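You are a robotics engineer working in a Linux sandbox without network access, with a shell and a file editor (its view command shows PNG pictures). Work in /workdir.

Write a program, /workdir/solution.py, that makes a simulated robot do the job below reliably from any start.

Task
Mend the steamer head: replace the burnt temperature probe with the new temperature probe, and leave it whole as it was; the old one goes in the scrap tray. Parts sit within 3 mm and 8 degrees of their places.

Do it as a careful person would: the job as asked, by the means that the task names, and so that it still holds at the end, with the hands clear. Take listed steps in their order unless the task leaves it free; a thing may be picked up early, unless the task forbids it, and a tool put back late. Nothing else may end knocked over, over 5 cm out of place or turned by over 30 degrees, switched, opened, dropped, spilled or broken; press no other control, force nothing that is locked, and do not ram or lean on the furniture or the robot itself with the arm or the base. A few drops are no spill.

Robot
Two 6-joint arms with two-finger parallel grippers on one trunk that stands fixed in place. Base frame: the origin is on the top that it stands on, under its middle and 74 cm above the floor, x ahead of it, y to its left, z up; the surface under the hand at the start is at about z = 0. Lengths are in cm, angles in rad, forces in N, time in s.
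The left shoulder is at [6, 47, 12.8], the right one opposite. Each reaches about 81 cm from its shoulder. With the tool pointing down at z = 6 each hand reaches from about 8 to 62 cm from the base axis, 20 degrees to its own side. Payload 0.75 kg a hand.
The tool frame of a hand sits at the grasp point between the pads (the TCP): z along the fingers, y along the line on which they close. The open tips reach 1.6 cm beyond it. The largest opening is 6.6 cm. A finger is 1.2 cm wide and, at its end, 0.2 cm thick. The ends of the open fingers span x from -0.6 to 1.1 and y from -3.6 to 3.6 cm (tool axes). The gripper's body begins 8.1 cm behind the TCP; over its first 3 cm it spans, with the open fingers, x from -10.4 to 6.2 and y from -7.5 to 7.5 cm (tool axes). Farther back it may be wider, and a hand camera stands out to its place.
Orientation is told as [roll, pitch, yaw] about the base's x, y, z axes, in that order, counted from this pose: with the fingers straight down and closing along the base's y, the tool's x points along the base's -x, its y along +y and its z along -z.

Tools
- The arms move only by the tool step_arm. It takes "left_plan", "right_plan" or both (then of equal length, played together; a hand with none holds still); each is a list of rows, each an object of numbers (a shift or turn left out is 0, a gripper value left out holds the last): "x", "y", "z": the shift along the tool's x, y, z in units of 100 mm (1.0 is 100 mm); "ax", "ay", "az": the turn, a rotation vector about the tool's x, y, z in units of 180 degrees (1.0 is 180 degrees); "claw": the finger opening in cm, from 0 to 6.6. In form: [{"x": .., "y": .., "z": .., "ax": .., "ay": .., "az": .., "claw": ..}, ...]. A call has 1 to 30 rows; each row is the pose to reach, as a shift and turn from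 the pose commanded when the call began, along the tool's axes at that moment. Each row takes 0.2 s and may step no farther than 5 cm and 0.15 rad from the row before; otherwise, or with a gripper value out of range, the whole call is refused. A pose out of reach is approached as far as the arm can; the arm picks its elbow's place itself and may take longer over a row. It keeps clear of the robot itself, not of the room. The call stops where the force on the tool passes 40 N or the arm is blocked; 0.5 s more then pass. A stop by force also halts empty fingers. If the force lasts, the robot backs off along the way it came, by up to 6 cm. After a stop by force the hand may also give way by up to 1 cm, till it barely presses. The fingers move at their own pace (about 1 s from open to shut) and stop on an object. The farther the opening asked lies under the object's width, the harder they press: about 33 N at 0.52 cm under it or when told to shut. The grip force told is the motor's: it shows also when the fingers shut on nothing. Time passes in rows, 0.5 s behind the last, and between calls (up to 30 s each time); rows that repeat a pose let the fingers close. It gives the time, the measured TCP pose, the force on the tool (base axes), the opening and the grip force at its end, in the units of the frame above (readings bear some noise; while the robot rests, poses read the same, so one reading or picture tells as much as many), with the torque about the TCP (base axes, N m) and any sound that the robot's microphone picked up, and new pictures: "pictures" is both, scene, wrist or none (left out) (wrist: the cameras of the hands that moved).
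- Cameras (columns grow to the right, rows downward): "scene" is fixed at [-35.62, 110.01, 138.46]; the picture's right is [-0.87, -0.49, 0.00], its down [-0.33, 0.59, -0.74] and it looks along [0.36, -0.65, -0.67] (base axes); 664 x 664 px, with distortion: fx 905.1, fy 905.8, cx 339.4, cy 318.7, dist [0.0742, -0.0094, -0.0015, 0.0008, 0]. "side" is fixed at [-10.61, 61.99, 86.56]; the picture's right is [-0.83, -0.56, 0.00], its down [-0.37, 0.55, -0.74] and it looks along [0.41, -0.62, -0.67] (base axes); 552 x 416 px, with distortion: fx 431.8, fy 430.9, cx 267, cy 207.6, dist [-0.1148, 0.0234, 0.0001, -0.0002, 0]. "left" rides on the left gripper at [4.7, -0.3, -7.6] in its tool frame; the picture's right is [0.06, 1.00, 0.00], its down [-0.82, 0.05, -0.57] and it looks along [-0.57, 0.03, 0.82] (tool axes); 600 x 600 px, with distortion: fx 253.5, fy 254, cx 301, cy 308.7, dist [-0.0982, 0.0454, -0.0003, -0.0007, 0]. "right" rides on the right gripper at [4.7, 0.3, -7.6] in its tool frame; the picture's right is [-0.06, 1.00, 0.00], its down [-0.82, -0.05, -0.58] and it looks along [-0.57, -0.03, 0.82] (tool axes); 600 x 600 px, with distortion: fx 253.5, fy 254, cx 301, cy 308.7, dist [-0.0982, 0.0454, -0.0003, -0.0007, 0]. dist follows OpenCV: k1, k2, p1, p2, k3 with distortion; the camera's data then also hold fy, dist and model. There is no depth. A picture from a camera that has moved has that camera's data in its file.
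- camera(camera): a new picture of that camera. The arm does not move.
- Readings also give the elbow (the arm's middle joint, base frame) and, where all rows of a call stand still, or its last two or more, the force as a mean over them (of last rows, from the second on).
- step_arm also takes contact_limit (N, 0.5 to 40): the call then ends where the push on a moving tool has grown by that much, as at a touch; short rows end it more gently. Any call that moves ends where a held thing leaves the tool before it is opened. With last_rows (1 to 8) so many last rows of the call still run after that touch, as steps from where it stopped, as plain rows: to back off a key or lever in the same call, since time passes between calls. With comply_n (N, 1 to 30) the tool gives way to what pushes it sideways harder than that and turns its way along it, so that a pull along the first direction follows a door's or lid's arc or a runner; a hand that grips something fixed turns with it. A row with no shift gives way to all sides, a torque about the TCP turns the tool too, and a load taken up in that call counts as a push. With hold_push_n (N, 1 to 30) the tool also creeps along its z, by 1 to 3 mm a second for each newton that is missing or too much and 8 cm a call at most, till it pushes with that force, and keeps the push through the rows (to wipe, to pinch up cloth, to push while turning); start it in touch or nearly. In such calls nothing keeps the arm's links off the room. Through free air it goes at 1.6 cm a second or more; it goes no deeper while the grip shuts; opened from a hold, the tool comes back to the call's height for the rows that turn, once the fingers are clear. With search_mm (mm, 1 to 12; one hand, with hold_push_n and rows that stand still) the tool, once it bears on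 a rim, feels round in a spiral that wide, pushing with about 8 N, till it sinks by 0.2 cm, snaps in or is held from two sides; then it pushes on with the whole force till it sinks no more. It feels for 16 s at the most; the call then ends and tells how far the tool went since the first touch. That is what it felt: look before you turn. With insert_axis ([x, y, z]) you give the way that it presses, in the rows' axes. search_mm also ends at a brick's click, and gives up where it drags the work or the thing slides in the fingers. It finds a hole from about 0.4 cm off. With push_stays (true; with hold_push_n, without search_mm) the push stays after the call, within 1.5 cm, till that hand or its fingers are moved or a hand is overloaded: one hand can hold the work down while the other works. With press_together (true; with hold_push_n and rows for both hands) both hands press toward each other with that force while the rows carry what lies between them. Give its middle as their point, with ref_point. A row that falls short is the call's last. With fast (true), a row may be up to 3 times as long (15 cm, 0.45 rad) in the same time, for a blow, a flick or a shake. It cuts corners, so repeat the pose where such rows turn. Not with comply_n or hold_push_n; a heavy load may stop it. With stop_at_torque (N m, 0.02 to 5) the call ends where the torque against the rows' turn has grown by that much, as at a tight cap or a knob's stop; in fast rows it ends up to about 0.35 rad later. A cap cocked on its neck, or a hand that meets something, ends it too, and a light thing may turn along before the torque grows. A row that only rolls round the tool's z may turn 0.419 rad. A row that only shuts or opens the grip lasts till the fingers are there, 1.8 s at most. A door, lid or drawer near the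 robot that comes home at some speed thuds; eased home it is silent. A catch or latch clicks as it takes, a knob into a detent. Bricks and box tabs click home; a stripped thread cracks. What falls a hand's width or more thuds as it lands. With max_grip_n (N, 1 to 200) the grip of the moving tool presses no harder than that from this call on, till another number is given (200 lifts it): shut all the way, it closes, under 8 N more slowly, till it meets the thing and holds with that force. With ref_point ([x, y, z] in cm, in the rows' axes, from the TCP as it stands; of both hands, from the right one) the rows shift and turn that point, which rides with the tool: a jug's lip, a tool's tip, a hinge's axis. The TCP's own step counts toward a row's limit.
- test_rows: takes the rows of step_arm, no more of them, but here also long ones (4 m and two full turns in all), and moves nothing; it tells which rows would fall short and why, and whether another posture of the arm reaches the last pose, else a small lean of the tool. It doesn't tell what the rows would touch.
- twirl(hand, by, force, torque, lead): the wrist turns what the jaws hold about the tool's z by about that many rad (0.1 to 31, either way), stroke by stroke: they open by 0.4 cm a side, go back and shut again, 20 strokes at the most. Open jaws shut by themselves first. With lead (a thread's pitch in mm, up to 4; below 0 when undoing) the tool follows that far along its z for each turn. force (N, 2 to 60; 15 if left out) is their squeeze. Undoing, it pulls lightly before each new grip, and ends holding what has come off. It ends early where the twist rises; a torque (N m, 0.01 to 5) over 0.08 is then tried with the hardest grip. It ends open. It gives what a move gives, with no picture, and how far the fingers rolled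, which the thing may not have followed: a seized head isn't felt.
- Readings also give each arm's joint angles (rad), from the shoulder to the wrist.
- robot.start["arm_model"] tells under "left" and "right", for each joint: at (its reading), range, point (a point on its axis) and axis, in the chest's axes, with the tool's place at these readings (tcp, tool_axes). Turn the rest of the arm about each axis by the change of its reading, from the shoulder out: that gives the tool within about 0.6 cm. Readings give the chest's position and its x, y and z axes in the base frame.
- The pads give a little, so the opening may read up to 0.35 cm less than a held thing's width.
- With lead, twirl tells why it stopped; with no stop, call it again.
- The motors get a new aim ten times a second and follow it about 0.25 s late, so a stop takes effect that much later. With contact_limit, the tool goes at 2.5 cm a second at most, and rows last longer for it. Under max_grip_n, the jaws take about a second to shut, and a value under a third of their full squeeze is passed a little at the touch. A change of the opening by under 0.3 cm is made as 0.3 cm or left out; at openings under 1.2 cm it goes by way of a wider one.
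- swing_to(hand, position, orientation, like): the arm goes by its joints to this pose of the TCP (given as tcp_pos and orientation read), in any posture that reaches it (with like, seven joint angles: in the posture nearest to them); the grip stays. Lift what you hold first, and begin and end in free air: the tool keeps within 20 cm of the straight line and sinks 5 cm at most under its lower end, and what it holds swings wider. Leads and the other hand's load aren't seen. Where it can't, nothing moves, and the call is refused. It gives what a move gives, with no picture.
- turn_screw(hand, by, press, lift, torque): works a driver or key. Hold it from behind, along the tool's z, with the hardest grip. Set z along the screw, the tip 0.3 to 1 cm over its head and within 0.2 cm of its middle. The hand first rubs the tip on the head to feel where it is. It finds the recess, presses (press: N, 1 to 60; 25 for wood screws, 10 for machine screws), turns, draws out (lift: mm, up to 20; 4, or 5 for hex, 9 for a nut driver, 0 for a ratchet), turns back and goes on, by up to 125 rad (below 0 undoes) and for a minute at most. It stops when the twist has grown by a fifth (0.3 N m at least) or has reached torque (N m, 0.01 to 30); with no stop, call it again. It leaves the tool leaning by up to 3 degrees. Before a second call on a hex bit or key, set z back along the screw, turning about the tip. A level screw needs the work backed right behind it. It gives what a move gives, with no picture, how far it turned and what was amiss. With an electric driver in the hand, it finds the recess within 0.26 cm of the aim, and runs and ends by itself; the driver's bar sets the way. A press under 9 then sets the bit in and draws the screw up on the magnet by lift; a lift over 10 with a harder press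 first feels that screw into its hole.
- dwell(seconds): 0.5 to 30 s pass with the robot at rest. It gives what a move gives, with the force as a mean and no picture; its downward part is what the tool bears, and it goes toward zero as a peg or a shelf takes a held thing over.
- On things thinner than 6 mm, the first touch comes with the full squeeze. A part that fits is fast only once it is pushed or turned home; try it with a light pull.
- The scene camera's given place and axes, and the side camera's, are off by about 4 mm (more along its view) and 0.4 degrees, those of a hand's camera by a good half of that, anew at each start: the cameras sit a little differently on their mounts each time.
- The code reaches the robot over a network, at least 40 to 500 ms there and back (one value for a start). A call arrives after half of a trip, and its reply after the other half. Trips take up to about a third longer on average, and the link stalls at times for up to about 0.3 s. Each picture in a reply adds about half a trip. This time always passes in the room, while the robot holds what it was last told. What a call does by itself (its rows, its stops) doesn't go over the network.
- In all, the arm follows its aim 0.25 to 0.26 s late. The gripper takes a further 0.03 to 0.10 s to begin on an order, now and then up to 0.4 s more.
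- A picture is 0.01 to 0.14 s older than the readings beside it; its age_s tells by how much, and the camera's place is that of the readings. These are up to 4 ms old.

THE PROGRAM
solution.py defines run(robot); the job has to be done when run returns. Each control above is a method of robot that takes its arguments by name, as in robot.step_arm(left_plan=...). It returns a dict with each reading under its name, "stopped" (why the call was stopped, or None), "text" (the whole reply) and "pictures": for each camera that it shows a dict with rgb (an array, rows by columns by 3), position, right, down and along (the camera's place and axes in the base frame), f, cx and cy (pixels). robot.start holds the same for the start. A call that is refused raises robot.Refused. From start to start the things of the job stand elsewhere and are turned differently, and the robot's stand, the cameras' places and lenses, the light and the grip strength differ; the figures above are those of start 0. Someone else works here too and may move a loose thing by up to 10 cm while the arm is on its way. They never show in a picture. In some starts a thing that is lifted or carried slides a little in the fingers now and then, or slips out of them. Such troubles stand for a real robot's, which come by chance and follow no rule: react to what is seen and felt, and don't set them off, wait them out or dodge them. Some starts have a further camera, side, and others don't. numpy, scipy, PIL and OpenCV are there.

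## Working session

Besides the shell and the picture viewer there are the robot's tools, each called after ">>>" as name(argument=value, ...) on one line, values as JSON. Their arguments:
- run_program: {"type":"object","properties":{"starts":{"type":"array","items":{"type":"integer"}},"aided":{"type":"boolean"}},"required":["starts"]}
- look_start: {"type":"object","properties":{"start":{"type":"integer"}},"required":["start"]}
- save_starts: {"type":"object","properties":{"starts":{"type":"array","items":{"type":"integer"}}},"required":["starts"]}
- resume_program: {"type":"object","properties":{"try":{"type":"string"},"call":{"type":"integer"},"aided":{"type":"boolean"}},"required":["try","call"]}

Start 0 reads:
time: 0.0
left_tcp_pos: [39.64, 46.92, 25.4]
left_orientation: [0.002, 0.014, 0.0]
left_wrist_force: [-0.1, 0.0, -0.7]
left_torque: [0.0, 0.02, 0.01]
left_opening: 6.59
left_finger_force: 0.1
left_joint angles: [0.003, -0.065, 0.0, 1.56, -0.002, 1.662, 0.002]
left_elbow: [10.01, 47.01, 43.1]
right_tcp_pos: [33.26, -37.79, 25.99]
right_orientation: [-0.005, 0.012, 0.0]
right_wrist_force: [0.8, 0.7, 0.5]
right_torque: [0.02, 0.0, 0.02]
right_opening: 6.59
right_finger_force: 0.1
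right_joint angles: [0.326, -0.223, 0.0, 1.709, -0.002, 1.67, 0.325]
right_elbow: [5.21, -47.29, 43.41]
chest position: [0.01, -0.0, 12.78]
chest axes: [[1.0, 0.0, 0.0], [0.0, 1.0, 0.0], [0.0, 0.0, 1.0]]
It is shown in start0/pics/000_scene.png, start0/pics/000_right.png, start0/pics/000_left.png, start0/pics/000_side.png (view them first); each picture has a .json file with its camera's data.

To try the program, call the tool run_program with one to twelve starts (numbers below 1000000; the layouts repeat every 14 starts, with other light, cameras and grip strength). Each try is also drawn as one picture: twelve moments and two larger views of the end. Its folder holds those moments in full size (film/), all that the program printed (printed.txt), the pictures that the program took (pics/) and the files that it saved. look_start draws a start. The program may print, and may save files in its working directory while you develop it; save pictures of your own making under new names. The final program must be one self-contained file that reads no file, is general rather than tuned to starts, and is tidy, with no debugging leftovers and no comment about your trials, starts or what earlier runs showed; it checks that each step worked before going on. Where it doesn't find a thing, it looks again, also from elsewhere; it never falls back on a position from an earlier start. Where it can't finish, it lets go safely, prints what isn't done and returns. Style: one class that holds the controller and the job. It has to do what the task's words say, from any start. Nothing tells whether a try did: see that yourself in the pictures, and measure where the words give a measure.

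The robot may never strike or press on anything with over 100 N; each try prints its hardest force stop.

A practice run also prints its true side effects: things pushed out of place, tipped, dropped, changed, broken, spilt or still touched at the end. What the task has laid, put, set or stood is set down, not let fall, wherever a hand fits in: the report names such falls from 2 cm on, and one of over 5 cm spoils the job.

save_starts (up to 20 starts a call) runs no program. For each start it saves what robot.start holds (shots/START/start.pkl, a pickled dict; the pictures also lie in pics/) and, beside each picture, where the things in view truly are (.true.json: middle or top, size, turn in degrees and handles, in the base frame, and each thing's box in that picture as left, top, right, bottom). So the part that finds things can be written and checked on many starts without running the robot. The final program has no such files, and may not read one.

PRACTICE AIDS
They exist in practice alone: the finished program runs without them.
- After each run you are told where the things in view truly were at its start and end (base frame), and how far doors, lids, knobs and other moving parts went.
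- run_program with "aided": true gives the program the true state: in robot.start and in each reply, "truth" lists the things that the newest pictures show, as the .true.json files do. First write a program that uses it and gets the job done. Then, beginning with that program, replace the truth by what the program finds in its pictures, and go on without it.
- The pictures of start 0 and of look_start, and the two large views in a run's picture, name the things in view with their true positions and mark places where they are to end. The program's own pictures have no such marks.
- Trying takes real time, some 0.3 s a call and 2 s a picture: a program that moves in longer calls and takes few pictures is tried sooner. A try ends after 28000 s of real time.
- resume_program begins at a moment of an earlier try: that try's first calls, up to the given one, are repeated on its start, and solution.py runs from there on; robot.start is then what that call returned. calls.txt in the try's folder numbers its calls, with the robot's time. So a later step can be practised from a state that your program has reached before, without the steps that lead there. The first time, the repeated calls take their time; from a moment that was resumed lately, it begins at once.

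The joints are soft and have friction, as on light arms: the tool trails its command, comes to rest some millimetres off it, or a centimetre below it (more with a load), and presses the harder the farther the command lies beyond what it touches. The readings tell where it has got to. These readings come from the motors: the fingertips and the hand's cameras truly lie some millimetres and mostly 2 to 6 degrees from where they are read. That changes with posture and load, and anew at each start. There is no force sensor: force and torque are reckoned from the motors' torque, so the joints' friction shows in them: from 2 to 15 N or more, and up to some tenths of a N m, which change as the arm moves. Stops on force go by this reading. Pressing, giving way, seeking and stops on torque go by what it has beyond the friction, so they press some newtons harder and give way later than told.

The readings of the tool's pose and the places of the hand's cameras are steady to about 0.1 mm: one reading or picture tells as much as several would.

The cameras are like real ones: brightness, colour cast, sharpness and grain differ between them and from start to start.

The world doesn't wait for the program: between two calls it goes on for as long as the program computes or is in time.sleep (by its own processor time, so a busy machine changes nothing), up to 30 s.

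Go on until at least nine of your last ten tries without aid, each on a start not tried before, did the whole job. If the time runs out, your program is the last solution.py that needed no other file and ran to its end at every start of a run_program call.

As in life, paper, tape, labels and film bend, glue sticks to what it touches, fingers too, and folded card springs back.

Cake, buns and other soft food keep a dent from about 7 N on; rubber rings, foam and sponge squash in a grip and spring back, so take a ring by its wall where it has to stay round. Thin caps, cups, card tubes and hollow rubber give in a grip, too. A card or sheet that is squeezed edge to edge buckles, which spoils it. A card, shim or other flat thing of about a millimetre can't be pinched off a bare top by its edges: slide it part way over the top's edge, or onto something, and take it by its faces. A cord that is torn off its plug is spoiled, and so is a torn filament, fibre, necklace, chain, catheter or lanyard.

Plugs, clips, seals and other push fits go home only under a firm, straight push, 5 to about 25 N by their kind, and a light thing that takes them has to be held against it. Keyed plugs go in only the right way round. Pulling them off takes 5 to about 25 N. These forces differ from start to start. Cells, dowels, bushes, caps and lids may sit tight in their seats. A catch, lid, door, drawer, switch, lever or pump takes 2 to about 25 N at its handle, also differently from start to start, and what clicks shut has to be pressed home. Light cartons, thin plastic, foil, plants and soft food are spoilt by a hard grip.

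```bash
cd /workdir && ls -laR . | head -50 && for f in start0/pics/*.json; do echo $f; cat $f; echo; done; nproc; free -g; python3 -V; pip list 2>/dev/null
```

```text
.:
total 16
drwxr-xr-x  4 agent agent 4096 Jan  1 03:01 .
drwxr-xr-x 22 root  root  4096 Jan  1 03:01 ..
drwxr-xr-x  2 agent agent 4096 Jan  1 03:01 pics
drwxr-xr-x  3 agent agent 4096 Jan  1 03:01 start0

./pics:
total 8
drwxr-xr-x 2 agent agent 4096 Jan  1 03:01 .
drwxr-xr-x 4 agent agent 4096 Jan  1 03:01 ..

./start0:
total 12
drwxr-xr-x 3 agent agent 4096 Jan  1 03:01 .
drwxr-xr-x 4 agent agent 4096 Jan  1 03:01 ..
drwxr-xr-x 2 agent agent 4096 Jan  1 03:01 pics

./start0/pics:
total 1868
drwxr-xr-x 2 agent agent   4096 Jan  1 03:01 .
drwxr-xr-x 3 agent agent   4096 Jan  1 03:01 ..
-rw-r--r-- 1 agent agent    274 Jan  1  1970 000_left.json
-rw-r--r-- 1 agent agent 528057 Jan  1  1970 000_left.png
-rw-r--r-- 1 agent agent    276 Jan  1  1970 000_right.json
-rw-r--r-- 1 agent agent 515847 Jan  1  1970 000_right.png
-rw-r--r-- 1 agent agent    278 Jan  1  1970 000_scene.json
-rw-r--r-- 1 agent agent 529555 Jan  1  1970 000_scene.png
-rw-r--r-- 1 agent agent    274 Jan  1  1970 000_side.json
-rw-r--r-- 1 agent agent 310093 Jan  1  1970 000_side.png
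start0/pics/000_left.json
{"position": [35.07, 46.62, 33.08], "right": [-0.0596, 0.9982, 0.0022], "down": [0.8252, 0.048, 0.5628], "along": [0.5617, 0.0353, -0.8266], "f": 253.5, "cx": 301.0, "cy": 308.7, "fy": 254.0, "dist": [-0.0982, 0.0454, -0.0003, -0.0007, 0], "model": "radial", "age_s": 0.038}
start0/pics/000_right.json
{"position": [28.6, -37.42, 33.66], "right": [0.0586, 0.9982, -0.0076], "down": [0.8236, -0.044, 0.5654], "along": [0.5641, -0.0394, -0.8248], "f": 253.5, "cx": 301.0, "cy": 308.7, "fy": 254.0, "dist": [-0.0982, 0.0454, -0.0003, -0.0007, 0], "model": "radial", "age_s": 0.025}
start0/pics/000_scene.json
{"position": [-35.62, 110.01, 138.46], "right": [-0.8732, -0.4874, 0.0], "down": [-0.3279, 0.5874, -0.7399], "along": [0.3606, -0.6461, -0.6727], "f": 905.1, "cx": 339.4, "cy": 318.7, "fy": 905.8, "dist": [0.0742, -0.0094, -0.0015, 0.0008, 0], "model": "radial", "age_s": 0.029}
start0/pics/000_side.json
{"position": [-10.61, 61.99, 86.56], "right": [-0.8319, -0.555, 0.0], "down": [-0.3702, 0.5549, -0.745], "along": [0.4134, -0.6197, -0.6671], "f": 431.8, "cx": 267.0, "cy": 207.6, "fy": 430.9, "dist": [-0.1148, 0.0234, 0.0001, -0.0002, 0], "model": "radial", "age_s": 0.035}
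2
               total        used        free      shared  buff/cache   available
Mem:               3           0           3           0           0           3
Swap:              0           0           0
Python 3.13.15
```

View /workdir/start0/pics/000_scene.png

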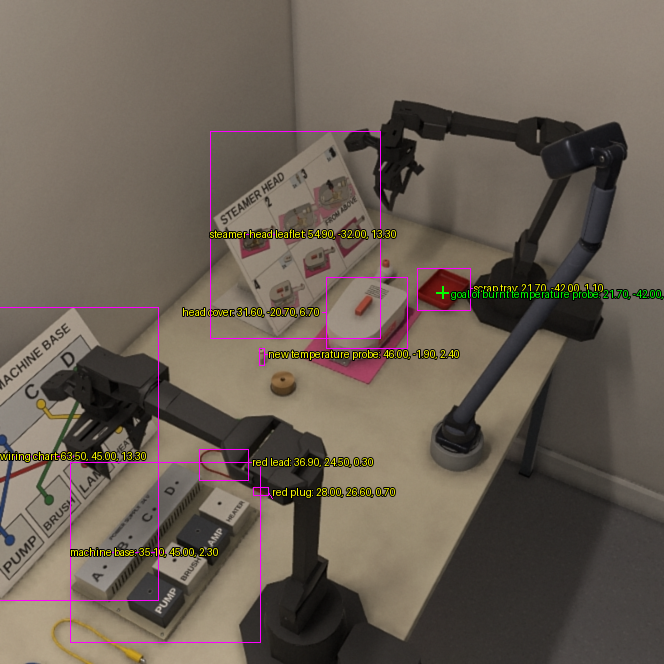

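View /workdir/start0/pics/000_right.png

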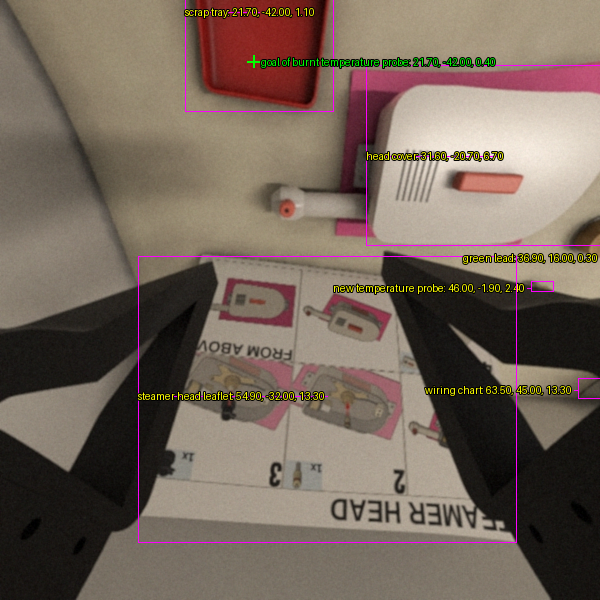

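View /workdir/start0/pics/000_left.png

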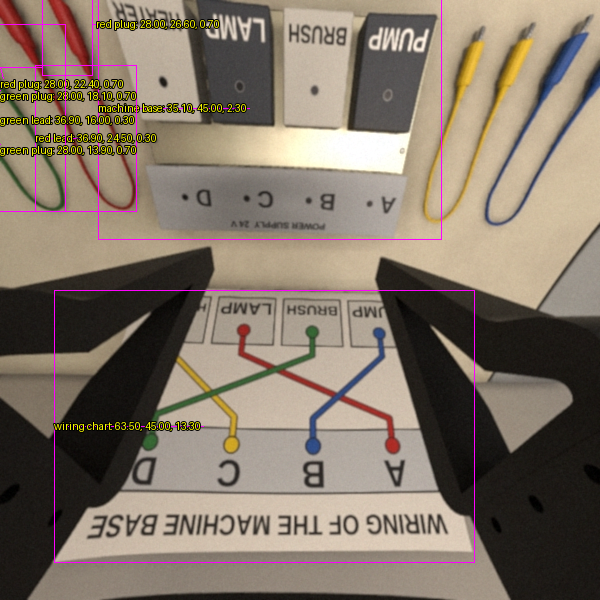

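View /workdir/start0/pics/000_side.png

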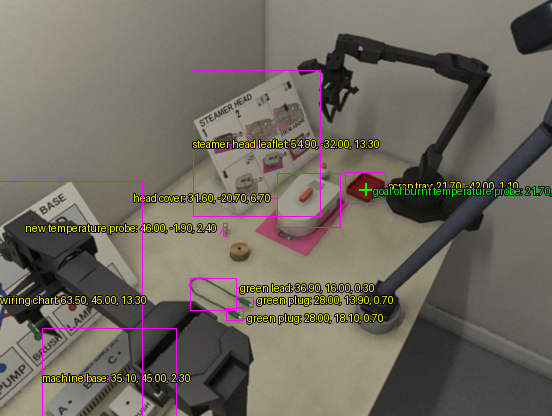

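>>> save_starts(starts=[0,1,2,3,4,5,6,7,8,9,10,11,12,13,14,15,16,17,18,19])

```text
shots/0: start.pkl, pics/000_scene.true.json, pics/000_right.true.json, pics/000_left.true.json, pics/000_side.true.json
shots/1: start.pkl, pics/000_scene.true.json, pics/000_right.true.json, pics/000_left.true.json, pics/000_side.true.json
shots/2: start.pkl, pics/000_scene.true.json, pics/000_right.true.json, pics/000_left.true.json, pics/000_side.true.json
shots/3: start.pkl, pics/000_scene.true.json, pics/000_right.true.json, pics/000_left.true.json, pics/000_side.true.json
shots/4: start.pkl, pics/000_scene.true.json, pics/000_right.true.json, pics/000_left.true.json, pics/000_side.true.json
shots/5: start.pkl, pics/000_scene.true.json, pics/000_right.true.json, pics/000_left.true.json, pics/000_side.true.json
shots/6: start.pkl, pics/000_scene.true.json, pics/000_right.true.json, pics/000_left.true.json, pics/000_side.true.json
shots/7: start.pkl, pics/000_scene.true.json, pics/000_right.true.json, pics/000_left.true.json, pics/000_side.true.json
shots/8: start.pkl, pics/000_scene.true.json, pics/000_right.true.json, pics/000_left.true.json, pics/000_side.true.json
shots/9: start.pkl, pics/000_scene.true.json, pics/000_right.true.json, pics/000_left.true.json, pics/000_side.true.json
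shots/10: start.pkl, pics/000_scene.true.json, pics/000_right.true.json, pics/000_left.true.json, pics/000_side.true.json
shots/11: start.pkl, pics/000_scene.true.json, pics/000_right.true.json, pics/000_left.true.json, pics/000_side.true.json
shots/12: start.pkl, pics/000_scene.true.json, pics/000_right.true.json, pics/000_left.true.json, pics/000_side.true.json
shots/13: start.pkl, pics/000_scene.true.json, pics/000_right.true.json, pics/000_left.true.json, pics/000_side.true.json
shots/14: start.pkl, pics/000_scene.true.json, pics/000_right.true.json, pics/000_left.true.json, pics/000_side.true.json
shots/15: start.pkl, pics/000_scene.true.json, pics/000_right.true.json, pics/000_left.true.json, pics/000_side.true.json
shots/16: start.pkl, pics/000_scene.true.json, pics/000_right.true.json, pics/000_left.true.json, pics/000_side.true.json
shots/17: start.pkl, pics/000_scene.true.json, pics/000_right.true.json, pics/000_left.true.json, pics/000_side.true.json
shots/18: start.pkl, pics/000_scene.true.json, pics/000_right.true.json, pics/000_left.true.json, pics/000_side.true.json
shots/19: start.pkl, pics/000_scene.true.json, pics/000_right.true.json, pics/000_left.true.json, pics/000_side.true.json
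```

```bash
cd /workdir && cat shots/0/pics/000_scene.true.json | python3 -m json.tool --compact; python3 -c "
import pickle
d=pickle.load(open('shots/0/start.pkl','rb'))
for k,v in d.items():
    if k=='pictures':
        for c,p in v.items(): print(c,{a:(b if a!='rgb' else b.shape) for a,b in p.items()})
    else: print(k,repr(v))
"; ls shots/*/pics | grep -c side.png
```

```text
{"time_s":0.0,"things":[{"name":"new temperature probe","centre":[46.0,-1.9,2.4],"size":[1.2,1.2,4.7],"yaw":42.0,"tilt":0,"foot_top_z":[0.0,4.7],"box":[259,348,264,365]},{"name":"head cover","centre":[31.6,-20.7,6.7],"size":[19.8,13.2,4.4],"yaw":-90.0,"tilt":0,"foot_top_z":[4.5,8.9],"box":[326,277,407,348]},{"name":"head scrap","top":[21.7,-42.0,0.4],"size":[10.4,7.9],"yaw":-96.0},{"name":"machine base","centre":[35.1,45.0,2.3],"size":[28.4,19.6,4.6],"yaw":-90.0,"tilt":0,"foot_top_z":[0.0,4.6],"box":[70,462,260,642]},{"name":"steamer head leaflet","centre":[54.9,-32.0,13.3],"size":[42.0,19.3,26.5],"yaw":-96.0,"tilt":0,"foot_top_z":[0.0,26.5],"box":[210,131,380,338]},{"name":"scrap tray","centre":[21.7,-42.0,1.1],"size":[11.0,8.5,2.2],"yaw":-96.0,"tilt":0,"foot_top_z":[0.0,2.2],"box":[417,268,470,310]},{"name":"wiring chart","centre":[63.5,45.0,13.3],"size":[42.0,19.3,26.5],"yaw":-90.0,"tilt":0,"foot_top_z":[0.0,26.5],"box":[-8,307,158,600]},{"name":"red lead","centre":[36.9,24.5,0.3],"corners":[[30.2,26.6,0.7],[30.2,22.4,0.7],[42.0,23.4,0.2],[42.0,26.2,0.2]],"top_z":0.7,"box":[199,449,248,480]},{"name":"red plug","centre":[28.0,26.6,0.7],"size":[1.3,1.3,4.6],"yaw":90.0,"tilt":90,"foot_top_z":[0.0,1.3],"box":[253,487,268,495]},{"name":"red plug","centre":[28.0,22.4,0.7],"size":[1.3,1.3,4.6],"yaw":90.0,"tilt":90,"foot_top_z":[0.0,1.3]},{"name":"green plug","centre":[28.0,18.1,0.7],"size":[1.3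,1.3,4.6],"yaw":90.0,"tilt":90,"foot_top_z":[0.0,1.3]},{"name":"green lead","centre":[36.9,16.0,0.3],"corners":[[30.2,18.1,0.7],[30.2,13.9,0.7],[42.4,14.5,0.2],[42.3,17.4,0.2]],"top_z":0.7},{"name":"green plug","centre":[28.0,13.9,0.7],"size":[1.3,1.3,4.6],"yaw":90.0,"tilt":90,"foot_top_z":[0.0,1.3]}]}
stopped None
text 'time: 0.0\nleft_tcp_pos: [39.64, 46.92, 25.4]\nleft_orientation: [0.002, 0.014, 0.0]\nleft_wrist_force: [-0.1, 0.0, -0.7]\nleft_torque: [0.0, 0.02, 0.01]\nleft_opening: 6.59\nleft_finger_force: 0.1\nleft_joint angles: [0.003, -0.065, 0.0, 1.56, -0.002, 1.662, 0.002]\nleft_elbow: [10.01, 47.01, 43.1]\nright_tcp_pos: [33.26, -37.79, 25.99]\nright_orientation: [-0.005, 0.012, 0.0]\nright_wrist_force: [0.8, 0.7, 0.5]\nright_torque: [0.02, 0.0, 0.02]\nright_opening: 6.59\nright_finger_force: 0.1\nright_joint angles: [0.326, -0.223, 0.0, 1.709, -0.002, 1.67, 0.325]\nright_elbow: [5.21, -47.29, 43.41]\nchest position: [0.01, -0.0, 12.78]\nchest axes: [[1.0, 0.0, 0.0], [0.0, 1.0, 0.0], [0.0, 0.0, 1.0]]'
time 0.0
left_tcp_pos [39.64, 46.92, 25.4]
left_orientation [0.002, 0.014, 0.0]
left_wrist_force [-0.1, 0.0, -0.7]
left_torque [0.0, 0.02, 0.01]
left_opening 6.59
left_finger_force 0.1
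left_joint angles [0.003, -0.065, 0.0, 1.56, -0.002, 1.662, 0.002]
left_elbow [10.01, 47.01, 43.1]
right_tcp_pos [33.26, -37.79, 25.99]
right_orientation [-0.005, 0.012, 0.0]
right_wrist_force [0.8, 0.7, 0.5]
right_torque [0.02, 0.0, 0.02]
right_opening 6.59
right_finger_force 0.1
right_joint angles [0.326, -0.223, 0.0, 1.709, -0.002, 1.67, 0.325]
right_elbow [5.21, -47.29, 43.41]
chest position [0.01, -0.0, 12.78]
chest axes [[1.0, 0.0, 0.0], [0.0, 1.0, 0.0], [0.0, 0.0, 1.0]]
scene {'position': array([-35.62, 110.01, 138.46]), 'right': array([-0.8732, -0.4874,  0.    ]), 'down': array([-0.3279,  0.5874, -0.7399]), 'along': array([ 0.3606, -0.6461, -0.6727]), 'f': 905.1, 'cx': 339.4, 'cy': 318.7, 'fy': 905.8, 'dist': array([ 0.0742, -0.0094, -0.0015,  0.0008,  0.    ]), 'model': 'radial', 'age_s': 0.029, 'rgb': (664, 664, 3)}
right {'position': array([ 28.6 , -37.42,  33.66]), 'right': array([ 0.0586,  0.9982, -0.0076]), 'down': array([ 0.8236, -0.044 ,  0.5654]), 'along': array([ 0.5641, -0.0394, -0.8248]), 'f': 253.5, 'cx': 301.0, 'cy': 308.7, 'fy': 254.0, 'dist': array([-0.0982,  0.0454, -0.0003, -0.0007,  0.    ]), 'model': 'radial', 'age_s': 0.025, 'rgb': (600, 600, 3)}
left {'position': array([35.07, 46.62, 33.08]), 'right': array([-0.0596,  0.9982,  0.0022]), 'down': array([0.8252, 0.048 , 0.5628]), 'along': array([ 0.5617,  0.0353, -0.8266]), 'f': 253.5, 'cx': 301.0, 'cy': 308.7, 'fy': 254.0, 'dist': array([-0.0982,  0.0454, -0.0003, -0.0007,  0.    ]), 'model': 'radial', 'age_s': 0.038, 'rgb': (600, 600, 3)}
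side {'position': array([-10.61,  61.99,  86.56]), 'right': array([-0.8319, -0.555 ,  0.    ]), 'down': array([-0.3702,  0.5549, -0.745 ]), 'along': array([ 0.4134, -0.6197, -0.6671]), 'f': 431.8, 'cx': 267.0, 'cy': 207.6, 'fy': 430.9, 'dist': array([-1.148e-01,  2.340e-02,  1.000e-04, -2.000e-04,  0.000e+00]), 'model': 'radial', 'age_s': 0.035, 'rgb': (416, 552, 3)}
arm_model {'left': {'at': [0.00314, -0.06475, 0.0, 1.56067, -0.00192, 1.6612, 0.00157], 'range': [[-3.05433, 3.05433], [-1.81514, 1.22173], [0.0, 0.0], [0.03491, 3.10669], [-3.05433, 3.05433], [-1.8326, 2.19911], [-3.05433, 3.05433]], 'point': [[6.0, 47.0, -4.8], [6.0, 47.0, 0.0], [6.0, 47.0, 0.0], [10.0, 46.99, 30.33], [29.95, 46.93, 31.82], [39.92, 46.89, 32.57], [39.76, 46.92, 22.09]], 'axis': [[0.0, 0.0, -1.0], [0.0031, 1.0, 0.0], [0.0, 0.0, 0.0], [0.0031, 1.0, 0.0], [-0.9972, 0.0031, -0.0747], [0.003, 1.0, 0.002], [0.0156, -0.002, 0.9999]], 'slides': [False, False, False, False, False, False, False], 'tcp': [39.62, 46.93, 12.59], 'tool_axes': [[-0.9999, 0.0005, 0.0148], [0.0005, 1.0, 0.002], [-0.0148, 0.002, -0.9999]]}, 'right': {'at': [0.32638, -0.22375, 0.0, 1.70815, -0.00175, 1.67098, 0.32446], 'range': [[-3.05433, 3.05433], [-1.81514, 1.22173], [0.0, 0.0], [0.03491, 3.10669], [-3.05433, 3.05433], [-1.8326, 2.19911], [-3.05433, 3.05433]], 'point': [[6.0, -47.0, -4.8], [6.0, -47.0, 0.0], [6.0, -47.0, 0.0], [5.2, -47.27, 30.58], [24.07, -40.88, 32.3], [33.51, -37.69, 33.16], [33.37, -37.75, 22.69]], 'axis': [[0.0, 0.0, 1.0], [-0.3206, 0.9472, 0.0], [0.0, 0.0, 0.0], [-0.3206, 0.9472, 0.0], [0.9437, 0.3194, 0.0862], [-0.3204, 0.9473, -0.0017], [-0.0126, -0.0061, -0.9999]], 'slides': [False, False, False, False, False, False, False], 'tcp': [33.26, -37.81, 13.19], 'tool_axes': [[-0.9999, -0.0009, 0.0118],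 [-0.0009, 1.0, -0.0061], [-0.0118, -0.0061, -0.9999]]}}
20
```

```bash
cd /workdir && cat > show_truth.py <<'E'
import json,glob,pickle
for s in range(20):
    seen={}
    for f in glob.glob(f'shots/{s}/pics/*.true.json'):
        for t in json.load(open(f))['things']:
            seen[t['name']]=t
    d=pickle.load(open(f'shots/{s}/start.pkl','rb'))
    print(s,list(d['pictures']),d['left_tcp_pos'],d['right_tcp_pos'],d['chest position'], d['pictures']['scene']['position'])
    for n,t in sorted(seen.items()):
        if 'lead' in n or 'plug' in n: continue
        print('    ',n,t.get('centre',t.get('top')),t.get('size'),t.get('yaw'))
E
python3 show_truth.py
python3 - <<'E'
from PIL import Image
for name,rng in (('a',range(0,6)),('b',range(6,12)),('c',range(12,18))):
    W=Image.new('RGB',(664*3,664*2))
    for i,s in enumerate(rng):
        W.paste(Image.open(f'/workdir/shots/{s}/pics/000_scene.png'),(664*(i%3),664*(i//3)))
    W.save(f'/tmp/m_{name}.png')
E
```

```text
0 ['scene', 'right', 'left', 'side'] [39.64, 46.92, 25.4] [33.26, -37.79, 25.99] [0.01, -0.0, 12.78] [-35.62 110.01 138.46]
     head cover [31.6, -20.7, 6.7] [19.8, 13.2, 4.4] -90.0
     head scrap [21.7, -42.0, 0.4] [10.4, 7.9] -96.0
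     machine base [35.1, 45.0, 2.3] [28.4, 19.6, 4.6] -90.0
     new temperature probe [46.0, -1.9, 2.4] [1.2, 1.2, 4.7] 42.0
     scrap tray [21.7, -42.0, 1.1] [11.0, 8.5, 2.2] -96.0
     steamer head leaflet [54.9, -32.0, 13.3] [42.0, 19.3, 26.5] -96.0
     wiring chart [63.5, 45.0, 13.3] [42.0, 19.3, 26.5] -90.0
1 ['scene', 'right', 'left', 'side'] [39.52, 47.09, 20.39] [28.84, -30.38, 34.21] [0.02, 0.03, 12.82] [ 9.27 72.64 78.91]
     head cover [31.6, -20.7, 6.7] [19.8, 13.2, 4.4] -90.0
     head scrap [28.1, -43.3, 0.4] [10.4, 7.9] -86.0
     machine base [35.1, 45.0, 2.3] [28.4, 19.6, 4.6] -90.0
     new temperature probe [34.8, -3.2, 2.4] [1.2, 1.2, 4.7] -6.0
     scrap tray [28.1, -43.3, 1.1] [11.0, 8.5, 2.2] -86.0
     steamer head leaflet [59.1, -17.9, 13.3] [42.0, 19.3, 26.5] -101.0
     wiring chart [63.5, 45.0, 13.3] [42.0, 19.3, 26.5] -90.0
2 ['scene', 'right', 'left', 'side'] [39.53, 47.06, 20.32] [30.4, -40.56, 31.65] [-0.01, -0.01, 12.81] [-0.14 70.96 79.77]
     head cover [31.6, -20.7, 6.7] [19.8, 13.2, 4.4] -90.0
     head scrap [24.7, -41.6, 0.4] [10.4, 7.9] -83.0
     machine base [35.1, 45.0, 2.3] [28.4, 19.6, 4.6] -90.0
     new temperature probe [21.2, -1.0, 2.4] [1.2, 1.2, 4.7] -82.0
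     scrap tray [24.7, -41.6, 1.1] [11.0, 8.5, 2.2] -83.0
     steamer head leaflet [54.1, -29.1, 13.3] [42.0, 19.3, 26.5] -102.0
     wiring chart [63.5, 45.0, 13.3] [42.0, 19.3, 26.5] -90.0
3 ['scene', 'right', 'left', 'side'] [39.63, 46.91, 25.86] [35.52, -40.28, 26.41] [0.0, -0.0, 12.79] [-16.59  62.94  85.6 ]
     head cover [31.6, -20.7, 6.7] [19.8, 13.2, 4.4] -90.0
     head scrap [23.5, -42.1, 0.4] [10.4, 7.9] -102.0
     machine base [35.1, 45.0, 2.3] [28.4, 19.6, 4.6] -90.0
     new temperature probe [25.8, 10.0, 2.4] [1.2, 1.2, 4.7] -74.0
     scrap tray [23.5, -42.1, 1.1] [11.0, 8.5, 2.2] -102.0
     steamer head leaflet [58.0, -32.4, 13.3] [42.0, 19.3, 26.5] -88.0
     wiring chart [63.5, 45.0, 13.3] [42.0, 19.3, 26.5] -90.0
4 ['scene', 'right', 'left', 'side'] [39.69, 46.96, 27.98] [28.75, -39.69, 28.65] [-0.0, 0.0, 12.79] [-13.6   58.    86.98]
     head cover [31.6, -20.7, 6.7] [19.8, 13.2, 4.4] -90.0
     head scrap [26.5, -44.4, 0.4] [10.4, 7.9] -53.0
     machine base [35.1, 45.0, 2.3] [28.4, 19.6, 4.6] -90.0
     new temperature probe [41.2, 6.6, 2.4] [1.2, 1.2, 4.7] -79.0
     scrap tray [26.5, -44.4, 1.1] [11.0, 8.5, 2.2] -53.0
     steamer head leaflet [56.7, -18.2, 13.3] [42.0, 19.3, 26.5] -91.0
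     wiring chart [63.5, 45.0, 13.3] [42.0, 19.3, 26.5] -90.0
5 ['scene', 'right', 'left', 'side'] [39.54, 47.0, 20.31] [26.65, -32.25, 35.07] [0.0, -0.01, 12.79] [-43.06  80.24 101.94]
     head cover [31.6, -20.7, 6.7] [19.8, 13.2, 4.4] -90.0
     head scrap [25.8, -42.5, 0.4] [10.4, 7.9] -66.0
     machine base [35.1, 45.0, 2.3] [28.4, 19.6, 4.6] -90.0
     new temperature probe [18.4, 5.9, 2.4] [1.2, 1.2, 4.7] 158.0
     scrap tray [25.8, -42.5, 1.1] [11.0, 8.5, 2.2] -66.0
     steamer head leaflet [56.7, -18.4, 13.3] [42.0, 19.3, 26.5] -96.0
     wiring chart [63.5, 45.0, 13.3] [42.0, 19.3, 26.5] -90.0
6 ['scene', 'right', 'left', 'side'] [39.65, 46.94, 27.92] [31.05, -37.37, 28.47] [0.01, -0.01, 12.81] [-23.55  58.5   79.52]
     head cover [31.6, -20.7, 6.7] [19.8, 13.2, 4.4] -90.0
     head scrap [25.5, -41.6, 0.4] [10.4, 7.9] -113.0
     machine base [35.1, 45.0, 2.3] [28.4, 19.6, 4.6] -90.0
     new temperature probe [42.5, -4.6, 2.4] [1.2, 1.2, 4.7] 109.0
     scrap tray [25.5, -41.6, 1.1] [11.0, 8.5, 2.2] -113.0
     steamer head leaflet [56.3, -25.3, 13.3] [42.0, 19.3, 26.5] -91.0
     wiring chart [63.5, 45.0, 13.3] [42.0, 19.3, 26.5] -90.0
7 ['scene', 'right', 'left', 'side'] [39.62, 46.96, 25.27] [30.4, -43.72, 25.97] [0.0, -0.01, 12.8] [-15.94  52.31  90.69]
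     head cover [31.6, -20.7, 6.7] [19.8, 13.2, 4.4] -90.0
     head scrap [26.6, -45.1, 0.4] [10.4, 7.9] -85.0
     machine base [35.1, 45.0, 2.3] [28.4, 19.6, 4.6] -90.0
     new temperature probe [32.3, 5.7, 2.4] [1.2, 1.2, 4.7] -87.0
     scrap tray [26.6, -45.1, 1.1] [11.0, 8.5, 2.2] -85.0
     wiring chart [63.5, 45.0, 13.3] [42.0, 19.3, 26.5] -90.0
8 ['scene', 'right', 'left', 'side'] [39.65, 47.14, 25.5] [32.59, -38.3, 26.08] [-0.0, 0.0, 12.78] [-18.16  65.35  76.64]
     head cover [31.6, -20.7, 6.7] [19.8, 13.2, 4.4] -90.0
     head scrap [24.8, -42.8, 0.4] [10.4, 7.9] -104.0
     machine base [35.1, 45.0, 2.3] [28.4, 19.6, 4.6] -90.0
     new temperature probe [26.1, 7.0, 2.4] [1.2, 1.2, 4.7] 12.0
     scrap tray [24.8, -42.8, 1.1] [11.0, 8.5, 2.2] -104.0
     steamer head leaflet [55.1, -26.0, 13.3] [42.0, 19.3, 26.5] -87.0
     wiring chart [63.5, 45.0, 13.3] [42.0, 19.3, 26.5] -90.0
9 ['scene', 'right', 'left', 'side'] [39.65, 46.97, 29.01] [30.81, -41.03, 29.52] [-0.01, 0.0, 12.81] [-43.81 -52.07  66.76]
     head cover [31.6, -20.7, 6.7] [19.8, 13.2, 4.4] -90.0
     head scrap [23.7, -44.5, 0.4] [10.4, 7.9] -113.0
     machine base [35.1, 45.0, 2.3] [28.4, 19.6, 4.6] -90.0
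     new temperature probe [35.3, -2.1, 2.4] [1.2, 1.2, 4.7] 122.0
     scrap tray [23.7, -44.5, 1.1] [11.0, 8.5, 2.2] -113.0
     steamer head leaflet [56.4, -22.7, 13.3] [42.0, 19.3, 26.5] -104.0
     wiring chart [63.5, 45.0, 13.3] [42.0, 19.3, 26.5] -90.0
10 ['scene', 'right', 'left', 'side'] [39.64, 47.09, 28.32] [37.08, -40.72, 28.87] [0.02, 0.0, 12.78] [-33.73  51.97 126.54]
     head cover [31.6, -20.7, 6.7] [19.8, 13.2, 4.4] -90.0
     head scrap [23.3, -44.0, 0.4] [10.4, 7.9] -100.0
     machine base [35.1, 45.0, 2.3] [28.4, 19.6, 4.6] -90.0
     new temperature probe [37.4, 0.1, 2.4] [1.2, 1.2, 4.7] 154.0
     scrap tray [23.3, -44.0, 1.1] [11.0, 8.5, 2.2] -100.0
     steamer head leaflet [56.7, -14.5, 13.3] [42.0, 19.3, 26.5] -82.0
     wiring chart [63.5, 45.0, 13.3] [42.0, 19.3, 26.5] -90.0
11 ['scene', 'right', 'left', 'side'] [39.69, 47.07, 30.13] [30.98, -47.05, 30.66] [0.01, 0.01, 12.8] [-19.77 -36.18  96.32]
     head cover [31.6, -20.7, 6.7] [19.8, 13.2, 4.4] -90.0
     head scrap [25.2, -42.8, 0.4] [10.4, 7.9] -78.0
     machine base [35.1, 45.0, 2.3] [28.4, 19.6, 4.6] -90.0
     new temperature probe [27.1, -2.0, 2.4] [1.2, 1.2, 4.7] -112.0
     scrap tray [25.2, -42.8, 1.1] [11.0, 8.5, 2.2] -78.0
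     wiring chart [63.5, 45.0, 13.3] [42.0, 19.3, 26.5] -90.0
12 ['scene', 'right', 'left', 'side'] [39.64, 46.95, 26.63] [38.22, -40.46, 27.25] [-0.01, 0.0, 12.8] [-32.98  59.1  123.28]
     head cover [31.6, -20.7, 6.7] [19.8, 13.2, 4.4] -90.0
     head scrap [32.9, -46.4, 0.4] [10.4, 7.9] -50.0
     machine base [35.1, 45.0, 2.3] [28.4, 19.6, 4.6] -90.0
     new temperature probe [26.8, 8.5, 2.4] [1.2, 1.2, 4.7] -172.0
     scrap tray [32.9, -46.4, 1.1] [11.0, 8.5, 2.2] -50.0
     steamer head leaflet [59.1, -9.3, 13.3] [42.0, 19.3, 26.5] -85.0
     wiring chart [63.5, 45.0, 13.3] [42.0, 19.3, 26.5] -90.0
13 ['scene', 'right', 'left', 'side'] [39.62, 46.97, 25.54] [31.75, -41.81, 26.04] [0.01, -0.0, 12.79] [-24.81  68.87 120.47]
     head cover [31.6, -20.7, 6.7] [19.8, 13.2, 4.4] -90.0
     head scrap [22.3, -42.5, 0.4] [10.4, 7.9] -70.0
     machine base [35.1, 45.0, 2.3] [28.4, 19.6, 4.6] -90.0
     new temperature probe [35.2, 2.3, 2.4] [1.2, 1.2, 4.7] 27.0
     scrap tray [22.3, -42.5, 1.1] [11.0, 8.5, 2.2] -70.0
     steamer head leaflet [56.4, -14.8, 13.3] [42.0, 19.3, 26.5] -92.0
     wiring chart [63.5, 45.0, 13.3] [42.0, 19.3, 26.5] -90.0
14 ['scene', 'right', 'left', 'side'] [39.52, 46.93, 20.31] [31.42, -46.4, 35.96] [0.01, 0.01, 12.79] [-24.92  64.04  75.29]
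     head cover [31.6, -20.7, 6.7] [19.8, 13.2, 4.4] -90.0
     head scrap [21.7, -42.0, 0.4] [10.4, 7.9] -96.0
     machine base [35.1, 45.0, 2.3] [28.4, 19.6, 4.6] -90.0
     new temperature probe [46.0, -1.9, 2.4] [1.2, 1.2, 4.7] 42.0
     scrap tray [21.7, -42.0, 1.1] [11.0, 8.5, 2.2] -96.0
     steamer head leaflet [54.9, -32.0, 13.3] [42.0, 19.3, 26.5] -96.0
     wiring chart [63.5, 45.0, 13.3] [42.0, 19.3, 26.5] -90.0
15 ['scene', 'right', 'left', 'side'] [39.65, 47.08, 29.09] [34.98, -37.74, 29.59] [-0.0, 0.0, 12.84] [-39.34 -48.61  69.63]
     head cover [31.6, -20.7, 6.7] [19.8, 13.2, 4.4] -90.0
     head scrap [28.1, -43.3, 0.4] [10.4, 7.9] -86.0
     machine base [35.1, 45.0, 2.3] [28.4, 19.6, 4.6] -90.0
     new temperature probe [34.8, -3.2, 2.4] [1.2, 1.2, 4.7] -6.0
     scrap tray [28.1, -43.3, 1.1] [11.0, 8.5, 2.2] -86.0
     steamer head leaflet [59.1, -17.9, 13.3] [42.0, 19.3, 26.5] -101.0
     wiring chart [63.5, 45.0, 13.3] [42.0, 19.3, 26.5] -90.0
16 ['scene', 'right', 'left', 'side'] [39.57, 47.05, 23.05] [31.0, -33.72, 23.54] [-0.01, -0.0, 12.79] [-2.06 67.21 83.24]
     head cover [31.6, -20.7, 6.7] [19.8, 13.2, 4.4] -90.0
     head scrap [24.7, -41.6, 0.4] [10.4, 7.9] -83.0
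     machine base [35.1, 45.0, 2.3] [28.4, 19.6, 4.6] -90.0
     new temperature probe [21.2, -1.0, 2.4] [1.2, 1.2, 4.7] -82.0
     probe holder [38.2, 2.8, 1.2] [5.4, 5.4, 2.4] -55.0
     scrap tray [24.7, -41.6, 1.1] [11.0, 8.5, 2.2] -83.0
     steamer head leaflet [54.1, -29.1, 13.3] [42.0, 19.3, 26.5] -102.0
     wiring chart [63.5, 45.0, 13.3] [42.0, 19.3, 26.5] -90.0
17 ['scene', 'right', 'left', 'side'] [39.69, 46.93, 30.45] [31.5, -34.16, 30.95] [-0.02, -0.01, 12.79] [-32.06  72.49 118.46]
     head cover [31.6, -20.7, 6.7] [19.8, 13.2, 4.4] -90.0
     head scrap [23.5, -42.1, 0.4] [10.4, 7.9] -102.0
     machine base [35.1, 45.0, 2.3] [28.4, 19.6, 4.6] -90.0
     new temperature probe [25.8, 10.1, 2.4] [1.2, 1.2, 4.7] -74.0
     scrap tray [23.5, -42.1, 1.1] [11.0, 8.5, 2.2] -102.0
     steamer head leaflet [58.1, -32.3, 13.3] [42.0, 19.3, 26.5] -88.0
     wiring chart [63.5, 45.0, 13.3] [42.0, 19.3, 26.5] -90.0
18 ['scene', 'right', 'left', 'side'] [39.56, 46.97, 20.35] [34.18, -41.17, 31.54] [-0.01, -0.0, 12.81] [-32.75  60.89 121.79]
     head cover [31.6, -20.7, 6.7] [19.8, 13.2, 4.4] -90.0
     head scrap [26.5, -44.4, 0.4] [10.4, 7.9] -53.0
     machine base [35.1, 45.0, 2.3] [28.4, 19.6, 4.6] -90.0
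     new temperature probe [41.2, 6.6, 2.4] [1.2, 1.2, 4.7] -79.0
     scrap tray [26.5, -44.4, 1.1] [11.0, 8.5, 2.2] -53.0
     steamer head leaflet [56.7, -18.1, 13.3] [42.0, 19.3, 26.5] -91.0
     wiring chart [63.5, 45.0, 13.3] [42.0, 19.3, 26.5] -90.0
19 ['scene', 'right', 'left', 'side'] [39.5, 47.06, 20.31] [25.62, -36.55, 35.72] [0.0, -0.0, 12.8] [-24.43  69.85  68.42]
     head cover [31.6, -20.7, 6.7] [19.8, 13.2, 4.4] -90.0
     head scrap [25.8, -42.5, 0.4] [10.4, 7.9] -66.0
     machine base [35.1, 45.0, 2.3] [28.4, 19.6, 4.6] -90.0
     new temperature probe [18.4, 5.9, 2.4] [1.2, 1.2, 4.7] 158.0
     scrap tray [25.8, -42.5, 1.1] [11.0, 8.5, 2.2] -66.0
     steamer head leaflet [56.7, -18.4, 13.3] [42.0, 19.3, 26.5] -96.0
     wiring chart [63.5, 45.0, 13.3] [42.0, 19.3, 26.5] -90.0
```

View /tmp/m_a.png

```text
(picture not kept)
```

```bash
cd /workdir && python3 - <<'E'
from PIL import Image
W=Image.new('RGB',(600*3,600*2))
for i,s in enumerate([1,2,5,10,16,19]):
    W.paste(Image.open(f'/workdir/shots/{s}/pics/000_right.png').rotate(180),(600*(i%3),600*(i//3)))
W.save('/tmp/m_a.png')
im=Image.open('shots/1/pics/000_scene.png').crop((40,50,480,430)).resize((1320,1140),Image.LANCZOS).save('/tmp/z.png')
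E
```

```text
(no output)
```

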